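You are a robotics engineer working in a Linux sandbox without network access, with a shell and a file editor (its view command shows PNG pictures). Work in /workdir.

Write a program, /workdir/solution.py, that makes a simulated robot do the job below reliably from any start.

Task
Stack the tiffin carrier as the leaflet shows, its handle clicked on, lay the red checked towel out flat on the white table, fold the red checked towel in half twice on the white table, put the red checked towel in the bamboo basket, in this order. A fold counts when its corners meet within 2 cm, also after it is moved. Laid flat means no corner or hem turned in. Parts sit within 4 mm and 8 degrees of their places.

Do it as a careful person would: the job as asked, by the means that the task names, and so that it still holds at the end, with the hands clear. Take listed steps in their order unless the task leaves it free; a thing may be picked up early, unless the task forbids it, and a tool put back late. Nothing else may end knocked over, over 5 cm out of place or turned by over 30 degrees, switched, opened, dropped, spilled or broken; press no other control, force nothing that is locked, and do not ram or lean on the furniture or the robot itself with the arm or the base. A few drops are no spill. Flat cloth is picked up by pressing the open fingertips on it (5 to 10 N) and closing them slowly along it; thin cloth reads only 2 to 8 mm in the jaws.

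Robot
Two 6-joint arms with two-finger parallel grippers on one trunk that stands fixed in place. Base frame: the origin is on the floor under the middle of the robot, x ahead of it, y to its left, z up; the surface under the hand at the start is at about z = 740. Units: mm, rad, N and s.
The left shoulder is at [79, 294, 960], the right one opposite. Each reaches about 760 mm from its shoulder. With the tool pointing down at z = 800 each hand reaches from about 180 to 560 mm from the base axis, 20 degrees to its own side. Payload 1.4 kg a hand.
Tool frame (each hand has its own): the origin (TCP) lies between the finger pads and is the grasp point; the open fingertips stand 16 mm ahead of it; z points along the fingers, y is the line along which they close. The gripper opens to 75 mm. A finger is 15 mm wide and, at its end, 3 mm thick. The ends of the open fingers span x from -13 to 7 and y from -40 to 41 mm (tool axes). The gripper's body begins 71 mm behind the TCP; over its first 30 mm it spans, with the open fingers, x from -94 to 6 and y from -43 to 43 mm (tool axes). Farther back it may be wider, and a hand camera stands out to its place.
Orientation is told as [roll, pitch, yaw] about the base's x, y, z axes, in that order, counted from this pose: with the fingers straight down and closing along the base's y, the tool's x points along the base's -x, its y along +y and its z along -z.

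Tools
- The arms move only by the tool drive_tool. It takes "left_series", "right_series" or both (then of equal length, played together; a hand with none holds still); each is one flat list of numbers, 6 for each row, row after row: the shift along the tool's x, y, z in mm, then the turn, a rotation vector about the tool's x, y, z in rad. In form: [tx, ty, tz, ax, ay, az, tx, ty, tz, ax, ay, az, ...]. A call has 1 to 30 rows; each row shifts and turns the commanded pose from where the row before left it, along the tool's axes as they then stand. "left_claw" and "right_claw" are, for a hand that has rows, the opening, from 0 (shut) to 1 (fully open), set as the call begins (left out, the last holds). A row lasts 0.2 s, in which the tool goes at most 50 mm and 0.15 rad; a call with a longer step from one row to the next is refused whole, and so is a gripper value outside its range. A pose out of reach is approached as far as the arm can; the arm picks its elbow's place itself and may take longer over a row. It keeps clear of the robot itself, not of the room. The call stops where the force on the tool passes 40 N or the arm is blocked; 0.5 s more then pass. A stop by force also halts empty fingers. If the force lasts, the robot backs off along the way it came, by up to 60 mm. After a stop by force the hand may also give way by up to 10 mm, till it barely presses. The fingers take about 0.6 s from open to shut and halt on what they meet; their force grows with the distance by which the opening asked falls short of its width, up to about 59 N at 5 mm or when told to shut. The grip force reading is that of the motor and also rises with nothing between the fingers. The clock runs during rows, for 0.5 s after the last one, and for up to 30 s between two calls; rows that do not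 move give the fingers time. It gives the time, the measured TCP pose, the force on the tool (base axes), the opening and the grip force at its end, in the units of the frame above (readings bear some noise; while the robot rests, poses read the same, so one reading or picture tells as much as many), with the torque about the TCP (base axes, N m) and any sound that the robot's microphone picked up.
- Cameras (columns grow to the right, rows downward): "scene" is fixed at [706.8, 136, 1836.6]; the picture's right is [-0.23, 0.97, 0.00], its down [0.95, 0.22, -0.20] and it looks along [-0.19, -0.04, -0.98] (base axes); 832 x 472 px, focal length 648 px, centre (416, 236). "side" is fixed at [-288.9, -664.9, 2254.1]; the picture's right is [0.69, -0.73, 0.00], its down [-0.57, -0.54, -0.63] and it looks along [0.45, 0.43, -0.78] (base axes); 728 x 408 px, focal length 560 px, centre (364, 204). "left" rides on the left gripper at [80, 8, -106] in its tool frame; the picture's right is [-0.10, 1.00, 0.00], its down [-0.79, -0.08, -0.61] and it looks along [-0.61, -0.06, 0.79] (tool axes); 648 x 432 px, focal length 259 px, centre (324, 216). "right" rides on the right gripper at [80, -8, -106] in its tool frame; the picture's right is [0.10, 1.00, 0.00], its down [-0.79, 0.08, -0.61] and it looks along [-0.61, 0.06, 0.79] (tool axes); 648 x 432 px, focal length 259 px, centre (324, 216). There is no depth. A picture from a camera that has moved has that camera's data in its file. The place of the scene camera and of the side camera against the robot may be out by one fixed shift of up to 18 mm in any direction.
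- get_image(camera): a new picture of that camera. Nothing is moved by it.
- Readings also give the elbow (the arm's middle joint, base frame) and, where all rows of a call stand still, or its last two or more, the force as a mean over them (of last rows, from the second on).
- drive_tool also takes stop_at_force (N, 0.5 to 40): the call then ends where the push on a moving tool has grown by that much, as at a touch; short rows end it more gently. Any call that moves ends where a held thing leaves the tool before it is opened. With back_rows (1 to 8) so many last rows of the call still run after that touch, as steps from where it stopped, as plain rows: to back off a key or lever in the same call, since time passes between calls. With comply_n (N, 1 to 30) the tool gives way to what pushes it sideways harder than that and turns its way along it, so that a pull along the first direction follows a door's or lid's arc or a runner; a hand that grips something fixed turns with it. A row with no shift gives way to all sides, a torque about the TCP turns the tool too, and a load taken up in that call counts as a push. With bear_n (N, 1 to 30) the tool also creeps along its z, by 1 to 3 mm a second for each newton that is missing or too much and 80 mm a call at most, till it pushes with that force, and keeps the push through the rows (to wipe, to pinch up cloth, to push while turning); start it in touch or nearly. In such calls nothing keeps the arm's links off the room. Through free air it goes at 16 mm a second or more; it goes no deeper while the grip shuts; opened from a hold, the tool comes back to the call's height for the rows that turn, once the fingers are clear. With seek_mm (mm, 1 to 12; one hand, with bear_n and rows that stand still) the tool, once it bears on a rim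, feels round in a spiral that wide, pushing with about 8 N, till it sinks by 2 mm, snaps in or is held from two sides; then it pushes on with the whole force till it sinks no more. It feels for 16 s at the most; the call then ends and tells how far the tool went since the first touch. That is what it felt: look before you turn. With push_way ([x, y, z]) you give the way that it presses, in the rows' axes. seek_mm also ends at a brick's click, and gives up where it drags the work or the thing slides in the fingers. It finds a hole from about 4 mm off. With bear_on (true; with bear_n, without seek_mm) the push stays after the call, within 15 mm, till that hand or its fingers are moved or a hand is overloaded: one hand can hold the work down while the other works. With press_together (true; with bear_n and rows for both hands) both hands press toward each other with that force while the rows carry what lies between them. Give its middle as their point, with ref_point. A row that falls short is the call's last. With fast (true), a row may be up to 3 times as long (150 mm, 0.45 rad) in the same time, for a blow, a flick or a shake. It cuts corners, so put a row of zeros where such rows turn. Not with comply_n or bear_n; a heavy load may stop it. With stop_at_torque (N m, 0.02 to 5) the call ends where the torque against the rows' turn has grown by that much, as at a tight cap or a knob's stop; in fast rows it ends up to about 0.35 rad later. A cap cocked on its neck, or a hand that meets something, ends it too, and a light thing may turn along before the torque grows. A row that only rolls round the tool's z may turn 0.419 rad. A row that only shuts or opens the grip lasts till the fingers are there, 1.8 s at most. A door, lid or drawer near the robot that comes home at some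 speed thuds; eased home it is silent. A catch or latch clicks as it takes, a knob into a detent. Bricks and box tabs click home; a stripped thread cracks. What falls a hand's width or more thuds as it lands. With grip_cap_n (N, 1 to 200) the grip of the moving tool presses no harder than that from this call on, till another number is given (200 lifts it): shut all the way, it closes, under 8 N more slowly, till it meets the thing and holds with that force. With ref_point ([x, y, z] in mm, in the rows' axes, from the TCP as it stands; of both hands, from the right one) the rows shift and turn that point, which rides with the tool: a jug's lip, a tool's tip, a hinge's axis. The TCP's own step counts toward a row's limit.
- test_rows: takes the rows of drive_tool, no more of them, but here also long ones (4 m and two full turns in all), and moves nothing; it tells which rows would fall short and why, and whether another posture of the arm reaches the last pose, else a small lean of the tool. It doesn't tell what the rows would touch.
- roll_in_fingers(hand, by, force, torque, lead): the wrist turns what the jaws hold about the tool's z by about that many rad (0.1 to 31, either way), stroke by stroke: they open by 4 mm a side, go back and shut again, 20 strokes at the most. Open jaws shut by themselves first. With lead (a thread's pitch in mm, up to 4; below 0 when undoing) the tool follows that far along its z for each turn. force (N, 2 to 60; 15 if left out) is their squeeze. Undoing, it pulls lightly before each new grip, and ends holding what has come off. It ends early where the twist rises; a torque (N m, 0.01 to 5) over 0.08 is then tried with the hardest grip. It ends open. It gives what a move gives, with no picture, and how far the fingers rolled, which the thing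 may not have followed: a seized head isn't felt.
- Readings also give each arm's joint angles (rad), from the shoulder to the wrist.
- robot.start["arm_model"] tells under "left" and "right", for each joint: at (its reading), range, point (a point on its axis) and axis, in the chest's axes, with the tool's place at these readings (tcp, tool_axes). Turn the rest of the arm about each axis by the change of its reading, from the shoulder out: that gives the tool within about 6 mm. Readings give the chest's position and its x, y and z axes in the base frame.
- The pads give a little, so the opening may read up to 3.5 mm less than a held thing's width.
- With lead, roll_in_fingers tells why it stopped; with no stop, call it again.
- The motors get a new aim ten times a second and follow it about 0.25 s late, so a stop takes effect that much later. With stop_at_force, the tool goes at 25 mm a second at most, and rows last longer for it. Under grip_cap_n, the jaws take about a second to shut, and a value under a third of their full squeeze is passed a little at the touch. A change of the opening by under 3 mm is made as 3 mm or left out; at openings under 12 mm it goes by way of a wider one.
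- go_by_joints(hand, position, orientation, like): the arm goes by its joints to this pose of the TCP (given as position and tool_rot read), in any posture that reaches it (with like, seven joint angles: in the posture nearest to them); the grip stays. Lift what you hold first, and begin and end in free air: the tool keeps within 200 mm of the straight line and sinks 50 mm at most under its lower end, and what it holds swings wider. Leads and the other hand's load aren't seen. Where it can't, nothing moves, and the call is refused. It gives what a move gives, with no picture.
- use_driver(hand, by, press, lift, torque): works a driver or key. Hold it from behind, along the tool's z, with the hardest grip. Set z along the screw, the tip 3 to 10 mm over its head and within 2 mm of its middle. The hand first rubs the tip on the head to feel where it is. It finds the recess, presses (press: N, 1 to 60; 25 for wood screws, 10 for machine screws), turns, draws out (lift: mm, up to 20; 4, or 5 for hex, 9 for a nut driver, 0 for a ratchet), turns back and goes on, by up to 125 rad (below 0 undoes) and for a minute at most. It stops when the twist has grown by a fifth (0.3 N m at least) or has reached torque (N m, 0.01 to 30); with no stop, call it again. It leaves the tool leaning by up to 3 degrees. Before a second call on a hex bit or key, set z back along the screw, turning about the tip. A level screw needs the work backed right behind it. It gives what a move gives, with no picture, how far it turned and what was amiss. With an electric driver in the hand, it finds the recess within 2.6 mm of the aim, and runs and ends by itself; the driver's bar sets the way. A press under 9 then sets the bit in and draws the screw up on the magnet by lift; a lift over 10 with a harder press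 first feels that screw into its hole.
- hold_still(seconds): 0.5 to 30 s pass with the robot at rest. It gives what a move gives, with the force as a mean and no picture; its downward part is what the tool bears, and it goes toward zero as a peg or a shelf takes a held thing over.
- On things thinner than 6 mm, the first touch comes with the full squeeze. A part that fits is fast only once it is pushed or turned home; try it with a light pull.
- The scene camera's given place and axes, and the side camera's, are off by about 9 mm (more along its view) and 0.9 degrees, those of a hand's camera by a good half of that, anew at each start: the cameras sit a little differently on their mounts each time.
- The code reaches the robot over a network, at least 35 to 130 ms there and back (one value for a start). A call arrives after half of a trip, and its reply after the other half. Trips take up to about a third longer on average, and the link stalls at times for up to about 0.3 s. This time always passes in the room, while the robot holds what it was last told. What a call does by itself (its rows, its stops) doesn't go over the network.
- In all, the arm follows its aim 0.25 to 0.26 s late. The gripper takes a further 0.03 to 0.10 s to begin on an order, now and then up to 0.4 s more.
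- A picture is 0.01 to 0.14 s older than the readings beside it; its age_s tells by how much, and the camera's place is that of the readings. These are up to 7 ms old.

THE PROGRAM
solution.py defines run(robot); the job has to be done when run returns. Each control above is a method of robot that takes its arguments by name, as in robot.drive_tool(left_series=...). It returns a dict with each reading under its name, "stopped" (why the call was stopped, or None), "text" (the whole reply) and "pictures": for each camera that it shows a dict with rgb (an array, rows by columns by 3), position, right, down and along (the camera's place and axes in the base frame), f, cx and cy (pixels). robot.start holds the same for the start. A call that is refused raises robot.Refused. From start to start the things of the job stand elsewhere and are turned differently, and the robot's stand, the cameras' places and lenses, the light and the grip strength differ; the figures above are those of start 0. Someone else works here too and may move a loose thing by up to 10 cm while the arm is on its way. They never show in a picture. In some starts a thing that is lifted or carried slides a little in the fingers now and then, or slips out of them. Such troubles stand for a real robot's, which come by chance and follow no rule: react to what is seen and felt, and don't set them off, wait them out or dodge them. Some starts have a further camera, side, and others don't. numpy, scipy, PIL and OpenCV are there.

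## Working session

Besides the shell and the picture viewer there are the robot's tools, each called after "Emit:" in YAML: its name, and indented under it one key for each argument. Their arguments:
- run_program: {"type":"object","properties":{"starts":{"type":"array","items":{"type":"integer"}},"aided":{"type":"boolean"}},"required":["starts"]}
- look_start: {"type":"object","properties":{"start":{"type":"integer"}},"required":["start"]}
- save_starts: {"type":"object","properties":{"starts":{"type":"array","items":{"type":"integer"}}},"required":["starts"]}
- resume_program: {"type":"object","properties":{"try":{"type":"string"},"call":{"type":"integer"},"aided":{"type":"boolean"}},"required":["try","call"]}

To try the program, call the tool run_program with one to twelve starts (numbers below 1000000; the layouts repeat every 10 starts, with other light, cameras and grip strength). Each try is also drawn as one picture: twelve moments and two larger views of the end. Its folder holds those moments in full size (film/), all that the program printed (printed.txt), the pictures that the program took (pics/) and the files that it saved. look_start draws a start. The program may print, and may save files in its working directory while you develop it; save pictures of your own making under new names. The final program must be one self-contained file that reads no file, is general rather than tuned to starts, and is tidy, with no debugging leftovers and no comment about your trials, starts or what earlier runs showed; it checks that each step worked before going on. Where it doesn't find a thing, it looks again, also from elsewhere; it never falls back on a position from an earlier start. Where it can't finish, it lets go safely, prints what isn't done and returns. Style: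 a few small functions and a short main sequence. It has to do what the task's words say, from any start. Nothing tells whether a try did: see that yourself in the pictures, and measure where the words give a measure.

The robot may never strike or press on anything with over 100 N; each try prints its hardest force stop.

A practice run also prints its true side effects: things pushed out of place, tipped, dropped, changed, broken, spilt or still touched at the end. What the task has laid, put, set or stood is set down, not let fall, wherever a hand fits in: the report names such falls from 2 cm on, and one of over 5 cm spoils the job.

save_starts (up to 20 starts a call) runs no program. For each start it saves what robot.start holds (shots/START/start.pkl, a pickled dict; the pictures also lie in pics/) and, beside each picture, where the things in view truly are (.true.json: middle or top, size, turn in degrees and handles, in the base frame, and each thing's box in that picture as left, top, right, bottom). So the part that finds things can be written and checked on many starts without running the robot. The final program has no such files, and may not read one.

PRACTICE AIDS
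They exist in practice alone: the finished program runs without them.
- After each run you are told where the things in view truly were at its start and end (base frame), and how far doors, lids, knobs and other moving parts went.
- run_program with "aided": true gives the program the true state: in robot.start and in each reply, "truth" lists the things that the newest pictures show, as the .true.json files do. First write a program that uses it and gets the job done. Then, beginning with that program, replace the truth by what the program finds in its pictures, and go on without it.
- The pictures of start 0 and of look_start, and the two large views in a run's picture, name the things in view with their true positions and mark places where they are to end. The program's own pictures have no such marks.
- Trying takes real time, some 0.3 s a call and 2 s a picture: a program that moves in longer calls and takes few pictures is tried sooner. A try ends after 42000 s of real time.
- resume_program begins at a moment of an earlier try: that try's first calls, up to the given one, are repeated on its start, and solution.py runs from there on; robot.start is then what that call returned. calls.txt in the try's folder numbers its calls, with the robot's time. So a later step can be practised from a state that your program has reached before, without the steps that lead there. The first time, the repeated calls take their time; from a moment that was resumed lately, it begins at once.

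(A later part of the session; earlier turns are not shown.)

```bash
cd /workdir && ls -la . src dev && wc -l src/*.py
```

```text
.:
total 84
drwxr-xr-x  9 agent agent  4096 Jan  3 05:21 .
drwxr-xr-x 22 root  root   4096 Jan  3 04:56 ..
drwxr-xr-x  2 agent agent  4096 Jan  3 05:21 dev
drwxr-xr-x  2 agent agent  4096 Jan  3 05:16 my
drwxr-xr-x  2 agent agent  4096 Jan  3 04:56 pics
drwxr-xr-x  9 agent agent  4096 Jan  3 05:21 runs
drwxr-xr-x 22 agent agent  4096 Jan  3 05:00 shots
-rw-r--r--  1 agent agent 41404 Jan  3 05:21 solution.py
drwxr-xr-x  2 agent agent  4096 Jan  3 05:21 src
drwxr-xr-x  3 agent agent  4096 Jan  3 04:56 start0

dev:
total 88
drwxr-xr-x 2 agent agent 4096 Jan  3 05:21 .
drwxr-xr-x 9 agent agent 4096 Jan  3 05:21 ..
-rw-r--r-- 1 agent agent 1878 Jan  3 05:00 base0.py
-rw-r--r-- 1 agent agent 4569 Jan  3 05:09 base1.py
-rwxr-xr-x 1 agent agent  177 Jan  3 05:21 build.sh
-rw-r--r-- 1 agent agent 3373 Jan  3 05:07 cal1.py
-rw-r--r-- 1 agent agent 3727 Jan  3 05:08 cal2.py
-rw-r--r-- 1 agent agent 2499 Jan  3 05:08 cal3.py
-rw-r--r-- 1 agent agent 1805 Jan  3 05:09 cal4.py
-rw-r--r-- 1 agent agent 2984 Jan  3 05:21 debug.py
-rw-r--r-- 1 agent agent 1600 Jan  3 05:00 e1.py
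-rw-r--r-- 1 agent agent 1864 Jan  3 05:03 e2.py
-rw-r--r-- 1 agent agent 1512 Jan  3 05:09 e3.py
-rw-r--r-- 1 agent agent 1241 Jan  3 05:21 lib.py
-rw-r--r-- 1 agent agent 1130 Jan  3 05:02 mont.py
-rw-r--r-- 1 agent agent  410 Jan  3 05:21 show.py
-rw-r--r-- 1 agent agent 1485 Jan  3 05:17 t1.py
-rw-r--r-- 1 agent agent 1706 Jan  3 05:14 t2.py
-rw-r--r-- 1 agent agent 3661 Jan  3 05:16 t3.py
-rw-r--r-- 1 agent agent 1155 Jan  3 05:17 t4.py
-rw-r--r-- 1 agent agent 1987 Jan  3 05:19 t5.py

src:
total 60
drwxr-xr-x 2 agent agent  4096 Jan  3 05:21 .
drwxr-xr-x 9 agent agent  4096 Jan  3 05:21 ..
-rw-r--r-- 1 agent agent  2103 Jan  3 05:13 10_geometry.py
-rw-r--r-- 1 agent agent  4905 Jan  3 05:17 20_model.py
-rw-r--r-- 1 agent agent 11777 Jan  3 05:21 30_view.py
-rw-r--r-- 1 agent agent  7121 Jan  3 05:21 40_arm.py
-rw-r--r-- 1 agent agent  5084 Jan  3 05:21 50_parts.py
-rw-r--r-- 1 agent agent  7256 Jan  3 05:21 60_tiffin.py
-rw-r--r-- 1 agent agent   174 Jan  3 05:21 90_main.py
   86 src/10_geometry.py
   90 src/20_model.py
  230 src/30_view.py
  151 src/40_arm.py
  107 src/50_parts.py
  155 src/60_tiffin.py
    6 src/90_main.py
  825 total
```

```bash
cd /workdir && cat src/10_geometry.py src/20_model.py src/40_arm.py
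```

```text
"""Stack the tiffin carrier, then spread the towel, fold it twice and put it in the basket.

Lengths are in mm, angles in rad. A pose is a 4 x 4 matrix in the base frame.
"""
import itertools

import cv2
import numpy as np
from scipy.optimize import least_squares, minimize
from scipy.spatial.transform import Rotation

TABLE = 740.0
UP = np.array([0.0, 0.0, 1.0])
DOWN = np.diag([-1.0, 1.0, -1.0, 1.0])      # the tool pointing down and closing along y
inv, norm = np.linalg.inv, np.linalg.norm


class Trouble(Exception):
    """A step did not work."""


# ---------------------------------------------------------------- geometry

def shift(*offset):
    pose = np.eye(4)
    pose[:3, 3] = np.hstack(offset)
    return pose


def turn(axis, angle):
    i, j = {"x": (1, 2), "y": (2, 0), "z": (0, 1)}[axis]
    pose = np.eye(4)
    pose[i, i] = pose[j, j] = np.cos(angle)
    pose[j, i], pose[i, j] = np.sin(angle), -np.sin(angle)
    return pose


def step_pose(step):
    """The pose that a shift and a rotation vector lead to."""
    pose = shift(step[:3])
    pose[:3, :3] = cv2.Rodrigues(np.array(step[3:], float))[0]
    return pose


def step_between(start, end):
    change = inv(start) @ end
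    return np.r_[change[:3, 3], Rotation.from_matrix(change[:3, :3]).as_rotvec()]


def apply(pose, points):
    return np.asarray(points, float) @ pose[:3, :3].T + pose[:3, 3]


def standing(xy, yaw=0.0, z=TABLE):
    return shift(xy[:2], z) @ turn("z", yaw)


def raised(pose, height):
    return shift(0, 0, height) @ pose


def bearing(vector):
    return np.arctan2(vector[1], vector[0])


def wrapped(angle, period=2 * np.pi):
    return (angle + period / 2) % period - period / 2


def unit(vectors):
    return vectors / (norm(vectors, axis=-1, keepdims=True) + 1e-9)


def circle(count):
    angles = np.arange(count) * 2 * np.pi / count
    return np.c_[np.cos(angles), np.sin(angles), np.zeros(count)]


def grid(xs, ys, z):
    return np.stack(np.meshgrid(xs, ys, [z], indexing="ij"), -1)[:, :, 0]


def disk(size):
    return cv2.getStructuringElement(cv2.MORPH_ELLIPSE, (size, size))


# ---------------------------------------------------------------- the arms' build

UPPER_ARM, FOREARM, FOREARM_BEND = 264.0, 252.24, 0.2402
JOINT_LOW = np.array([-2.58, -1.53, 0.40, -1.535, -1.535, -2.059])
JOINT_HIGH = np.array([2.58, 2.059, 3.054, 1.535, 1.535, 2.059])
TIP = np.array([5.0, 0.0, 16.0])            # the fingertips, in the tool frame

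# What separates the true pose from the reading: six joint offsets, the sag of joints 2 to 5 (rad per
# N m), and the misplacements of camera and shoulder. Typical values, and how far they may be off.
FAULTS = np.r_[np.zeros(6), 0.0007, 0.0007, 0.008, 0.005, np.zeros(6), 0, 0, 0, 0, -0.019, 0]
FAULT_SPREAD = np.r_[0.008, 0.008, 0.008, 0.04, 0.04, 0.04, 0.0002, 0.0002, 0.002, 0.002,
                     3.5, 3.5, 3.5, 0.008, 0.008, 0.008, 10, 4, 7, 0.005, 0.005, 0.003]
PLAY = np.array([0.0014, 0.0002, 0, 0, 0.0004, 0.0005])


class Linkage:
    """The kinematics of one arm, with its faults as far as they are known."""

    def __init__(self, name):
        self.name = name
        self.side = 1 if name == "left" else -1
        self.base = np.array([60.0, 300.0 * self.side, 960.0])
        self.mount = shift(79.7, 7.4 * self.side, -106.2) @ turn("z", np.pi / 2 + 0.098 * self.side) @ turn("x", -0.6585)
        self.faults = FAULTS.copy()

    def links(self, q):
        """The frames after each joint, and last the tool's."""
        first = shift(self.base) @ turn("z", q[0])
        second = first @ shift(20, 0, 0) @ turn("y", q[1])
        third = second @ shift(0, 0, UPPER_ARM) @ turn("y", q[2] - FOREARM_BEND)
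        fourth = third @ shift(0, 0, FOREARM) @ turn("y", q[3] + FOREARM_BEND - np.pi)
        fifth = fourth @ shift(0, 0, -74) @ turn("x", q[4])
        sixth = fifth @ turn("z", q[5])
        return np.array([first, second, third, fourth, fifth, sixth, sixth @ DOWN @ shift(44, 0, 166.3)])

    def joints(self, pose):
        """The joint angles for a tool pose; an elbow angle below its range means out of reach."""
        wrist = apply(pose, [-44, 0, -166.3]) - self.base
        swing = bearing(wrist)
        m = turn("z", -swing) @ pose @ DOWN
        pitch, roll, spin = np.arctan2(m[0, 2], m[2, 2]), -np.arcsin(np.clip(m[1, 2], -1, 1)), np.arctan2(m[1, 0], m[1, 1])
        out, up = norm(wrist[:2]) + 74 * np.sin(pitch) - 20, wrist[2] + 74 * np.cos(pitch)
        bend = np.arccos(np.clip((out ** 2 + up ** 2 - UPPER_ARM ** 2 - FOREARM ** 2) / (2 * UPPER_ARM * FOREARM), -1, 1))
        shoulder = np.arctan2(out, up) - np.arctan2(FOREARM * np.sin(bend), UPPER_ARM + FOREARM * np.cos(bend))
        elbow = bend + FOREARM_BEND
        return np.array([swing, shoulder, elbow, np.pi + pitch - shoulder - elbow, roll, spin])

    def weight_torques(self, q):
        frames = self.links(q)
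        at = frames[:, :3, 3]
        centres = np.array([(at[1] + at[2]) / 2, (at[2] + at[3]) / 2, (at[3] + at[4]) / 2, at[4] - 60 * frames[4, :3, 2]])
        weights = np.outer([12.8, 10.8, 7.8, 7.8], -UP)
        axes = [frames[0, :3, 1]] * 3 + [frames[3, :3, 0]]
        return np.array([np.cross(centres[j:] - at[j + 1], weights[j:]).sum(0) @ axes[j] for j in range(4)]) / 1000

    @staticmethod
    def joint_errors(torques, faults):
        loaded_play = np.array([0, 0, 0.002, 0.003]) * np.tanh(torques / 0.05)
        return faults[:6] + np.r_[0, faults[6:10] * torques + loaded_play, 0]

    def shoulder_error(self, faults):
        return shift(self.base) @ step_pose(faults[16:]) @ shift(-self.base)

    def true_pose(self, q, torques, faults):
        return self.shoulder_error(faults) @ self.links(q + self.joint_errors(torques, faults))[-1]

    def motor_angles(self, pose):
        """What the motors must read for the tool to be truly at this pose."""
        q = self.joints(inv(self.shoulder_error(self.faults)) @ pose)
        return q - self.joint_errors(self.weight_torques(q), self.faults)

    def leeway(self, pose):
        """How far the joints stay from their ends at this pose; below 0 it is out of reach."""
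        q = self.joints(inv(self.shoulder_error(self.faults)) @ pose) - self.faults[:6]
        return min((q - JOINT_LOW).min(), (JOINT_HIGH - q).min())

    def leaning(self, point, lean=0.0, spin=0.0, roll=0.0):
        """The tool at a point, its fingers leaning away from the shoulder."""
        away = bearing(np.asarray(point) - self.base)
        return shift(point) @ turn("z", away) @ turn("y", -lean) @ turn("x", roll) @ turn("z", spin) @ DOWN

    def easy(self, point, spin=0.0, roll=0.0, least=0.0):
        """The most upright pose at a point that the arm reaches in comfort."""
        for lean in np.arange(least, 1.5, 0.05):
            pose = self.leaning(point, lean, spin, roll)
            if self.leeway(pose) > 0.1 and self.joints(pose)[2] > 0.75:
                return pose
        raise Trouble(f"a place is out of the {self.name} hand's reach")


# ---------------------------------------------------------------- moving

class Arm(Linkage):
    """One arm of the robot. All poses given to it and told by it are true ones."""

    def __init__(self, rig, name):
        super().__init__(name)
        self.rig = rig
        self.play = np.zeros(6)
        self.angles = self.joints(self.read_pose())
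        self.boxes = np.array([[[-94, -48, -130], [10, 48, -62]],                                   # gripper body
                               [[-110, -65, -280], [20, 65, -130]],                                 # wrist
                               [[0, -14, -150], [80, 14, -105]],                                    # camera stalk
                               [[66, 8 * self.side - 17, -132], [104, 8 * self.side + 17, -92]]])   # camera

    def reading(self, what):
        return self.rig.readings[f"{self.name}_{what}"]

    def read_pose(self):
        roll, pitch, yaw = self.reading("tool_rot")
        return shift(self.reading("position")) @ turn("z", yaw) @ turn("y", pitch) @ turn("x", roll) @ DOWN

    def follow(self):
        angles = self.joints(self.read_pose())
        self.play = np.clip(self.play - (angles - self.angles), -PLAY, PLAY)
        self.angles = angles

    @property
    def pose(self):
        return self.true_pose(self.angles + self.play, self.weight_torques(self.angles + self.faults[:6]), self.faults)

    @property
    def opening(self):
        return self.reading("opening")

    def line(self, start, end, pace=40.0, count=0):
        """Poses along the straight way; a wide turn goes round the side that the wrist allows."""
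        yaw = (self.joints(end) - self.joints(start))[[0, 5]].sum()
        yaw += wrapped(bearing((end @ inv(start))[:2, :2].ravel() @ [[1, 0], [0, -1], [0, 1], [1, 0]]) - yaw)
        rest = step_between(start, turn("z", -yaw) @ end)[3:]
        way = end[:3, 3] - start[:3, 3]
        count = max(count, 1 + int(norm(way) / pace), 1 + int((abs(yaw) + norm(rest)) / 0.135))
        poses = []
        for part in np.arange(1, count + 1) / count:
            pose = turn("z", yaw * part) @ start @ step_pose(np.r_[0, 0, 0, rest * part])
            pose[:3, 3] = start[:3, 3] + way * part
            poses.append(pose)
        return poses

    def through(self, poses, pace=40.0):
        return [pose for start, end in zip(poses, poses[1:]) for pose in self.line(start, end, pace)]

    def rows(self, path):
        poses = [self.read_pose()] + [self.links(self.motor_angles(pose) - self.play)[-1] for pose in path]
        return [step_between(start, end) for start, end in zip(poses, poses[1:])]

    def clearance(self, pose, obstacles):
        """The gap between the hand, fingers aside, and the obstacles or the table."""
        middles, halves = self.boxes.mean(1), np.diff(self.boxes, axis=1)[:, 0] / 2
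        gaps = np.maximum(abs(apply(inv(pose), obstacles)[:, None] - middles) - halves, 0)
        lowest = apply(pose, middles)[:, 2] - halves @ abs(pose[2, :3])
        return min(norm(gaps, axis=-1).min(initial=999), lowest.min() - TABLE + 12)

    def run(self, path, claw=None, still=0, **options):
        return self.rig.drive({self: path}, claw, still, **options)

    def move(self, pose, pace=40.0, within=None, **options):
        """Go straight to a pose; with `within`, correct the soft joints' error down to that many mm."""
        self.run(self.line(self.pose, pose, pace), **options)
        if within:
            self.settle(pose, within)

    def settle(self, pose, within):
        for attempt in range(8):
            error = step_between(self.pose, pose)
            if norm(error[:3]) < within and norm(error[3:]) * 100 < within:
                return
            self.run(self.line(self.pose, self.pose @ step_pose(error * (1.0 if attempt < 3 else 0.6))))

    def grip(self, opening, still=3, **options):
        return self.run([], opening, still, **options)

    def look(self):
        picture = self.rig.robot.get_image(camera=self.name)["pictures"][self.name]
        return View(self, picture, self.opening, self.play)


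class Rig:
    """The robot with its two arms."""

    def __init__(self, robot):
        self.robot, self.readings, self.sounds = robot, robot.start, []
        self.left, self.right = self.arms = Arm(self, "left"), Arm(self, "right")

    def drive(self, paths, claw=None, still=0, **options):
        """Play paths of equal length, one for each arm named. `claw` is an opening in mm."""
        if any(arm.leeway(pose) < -0.03 for arm, path in paths.items() for pose in path):
            raise Trouble("a move is out of reach")
        rows = {arm: arm.rows(path) + [np.zeros(6)] * still for arm, path in paths.items()}
        for first in range(0, max(map(len, rows.values())), 30):
            for arm in rows:
                options[f"{arm.name}_series"] = np.ravel(rows[arm][first:first + 30]).tolist()
                if claw is not None:
                    options[f"{arm.name}_claw"] = claw / 75
            self.readings = self.robot.drive_tool(**options)
            self.sounds += [str(value) for key, value in self.readings.items() if "sound" in key]
            for arm in self.arms:
                arm.follow()
            if self.readings["stopped"]:
                break
        return self.readings["stopped"]


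def is_free(arm, path, obstacles, gap=8.0):
    return all(arm.leeway(pose) > 0.02 and arm.clearance(pose, obstacles) > gap for pose in path)


def route(arm, start, end, obstacles, load=()):
    """A way on which the hand, its fingertips and the points of its load pass above the obstacles."""
    points = np.vstack([TIP + [0, -40, 0], TIP, TIP + [0, 40, 0], *load])

    def passes(pose):
        offsets = apply(pose, points)[:, None] - obstacles
        return not ((norm(offsets[..., :2], axis=-1) < 22) & (offsets[..., 2] < 12)).any()

    def lifted(pose, height, inward):
        pull = unit((arm.base - pose[:3, 3])[:2]) * inward
        return shift(pull, max(0, height - pose[2, 3])) @ pose

    gap = min(10, arm.clearance(start, obstacles) - 1, arm.clearance(end, obstacles) - 1)
    detours = sorted(itertools.product((0, 110, 170, 215, 250), (0, 40, 90, 150), (0, 40, 90, 150)), key=sum)
    for height, first, second in detours:
        corners = [lifted(start, TABLE + height, first), lifted(end, TABLE + height, second)]
        corners = [c for c, near in zip(corners, (start, end)) if not np.allclose(c, near)]
        if is_free(arm, corners, obstacles, gap):
            fine = arm.through([start, *corners, end], 15)
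            if all(map(passes, fine[1:-1])) and is_free(arm, fine, obstacles, gap):
                return arm.through([start, *corners, end], 30 if len(load) else 45)
    return None


def travel(arm, pose, obstacles, load=(), claw=None, within=None):
    path = route(arm, arm.pose, pose, obstacles, load)
    if path is None:
        raise Trouble(f"the {arm.name} hand finds no free way")
    if arm.run(path, claw):
        raise Trouble(f"the {arm.name} hand was stopped on its way")
    if within:
        arm.settle(pose, within)
```

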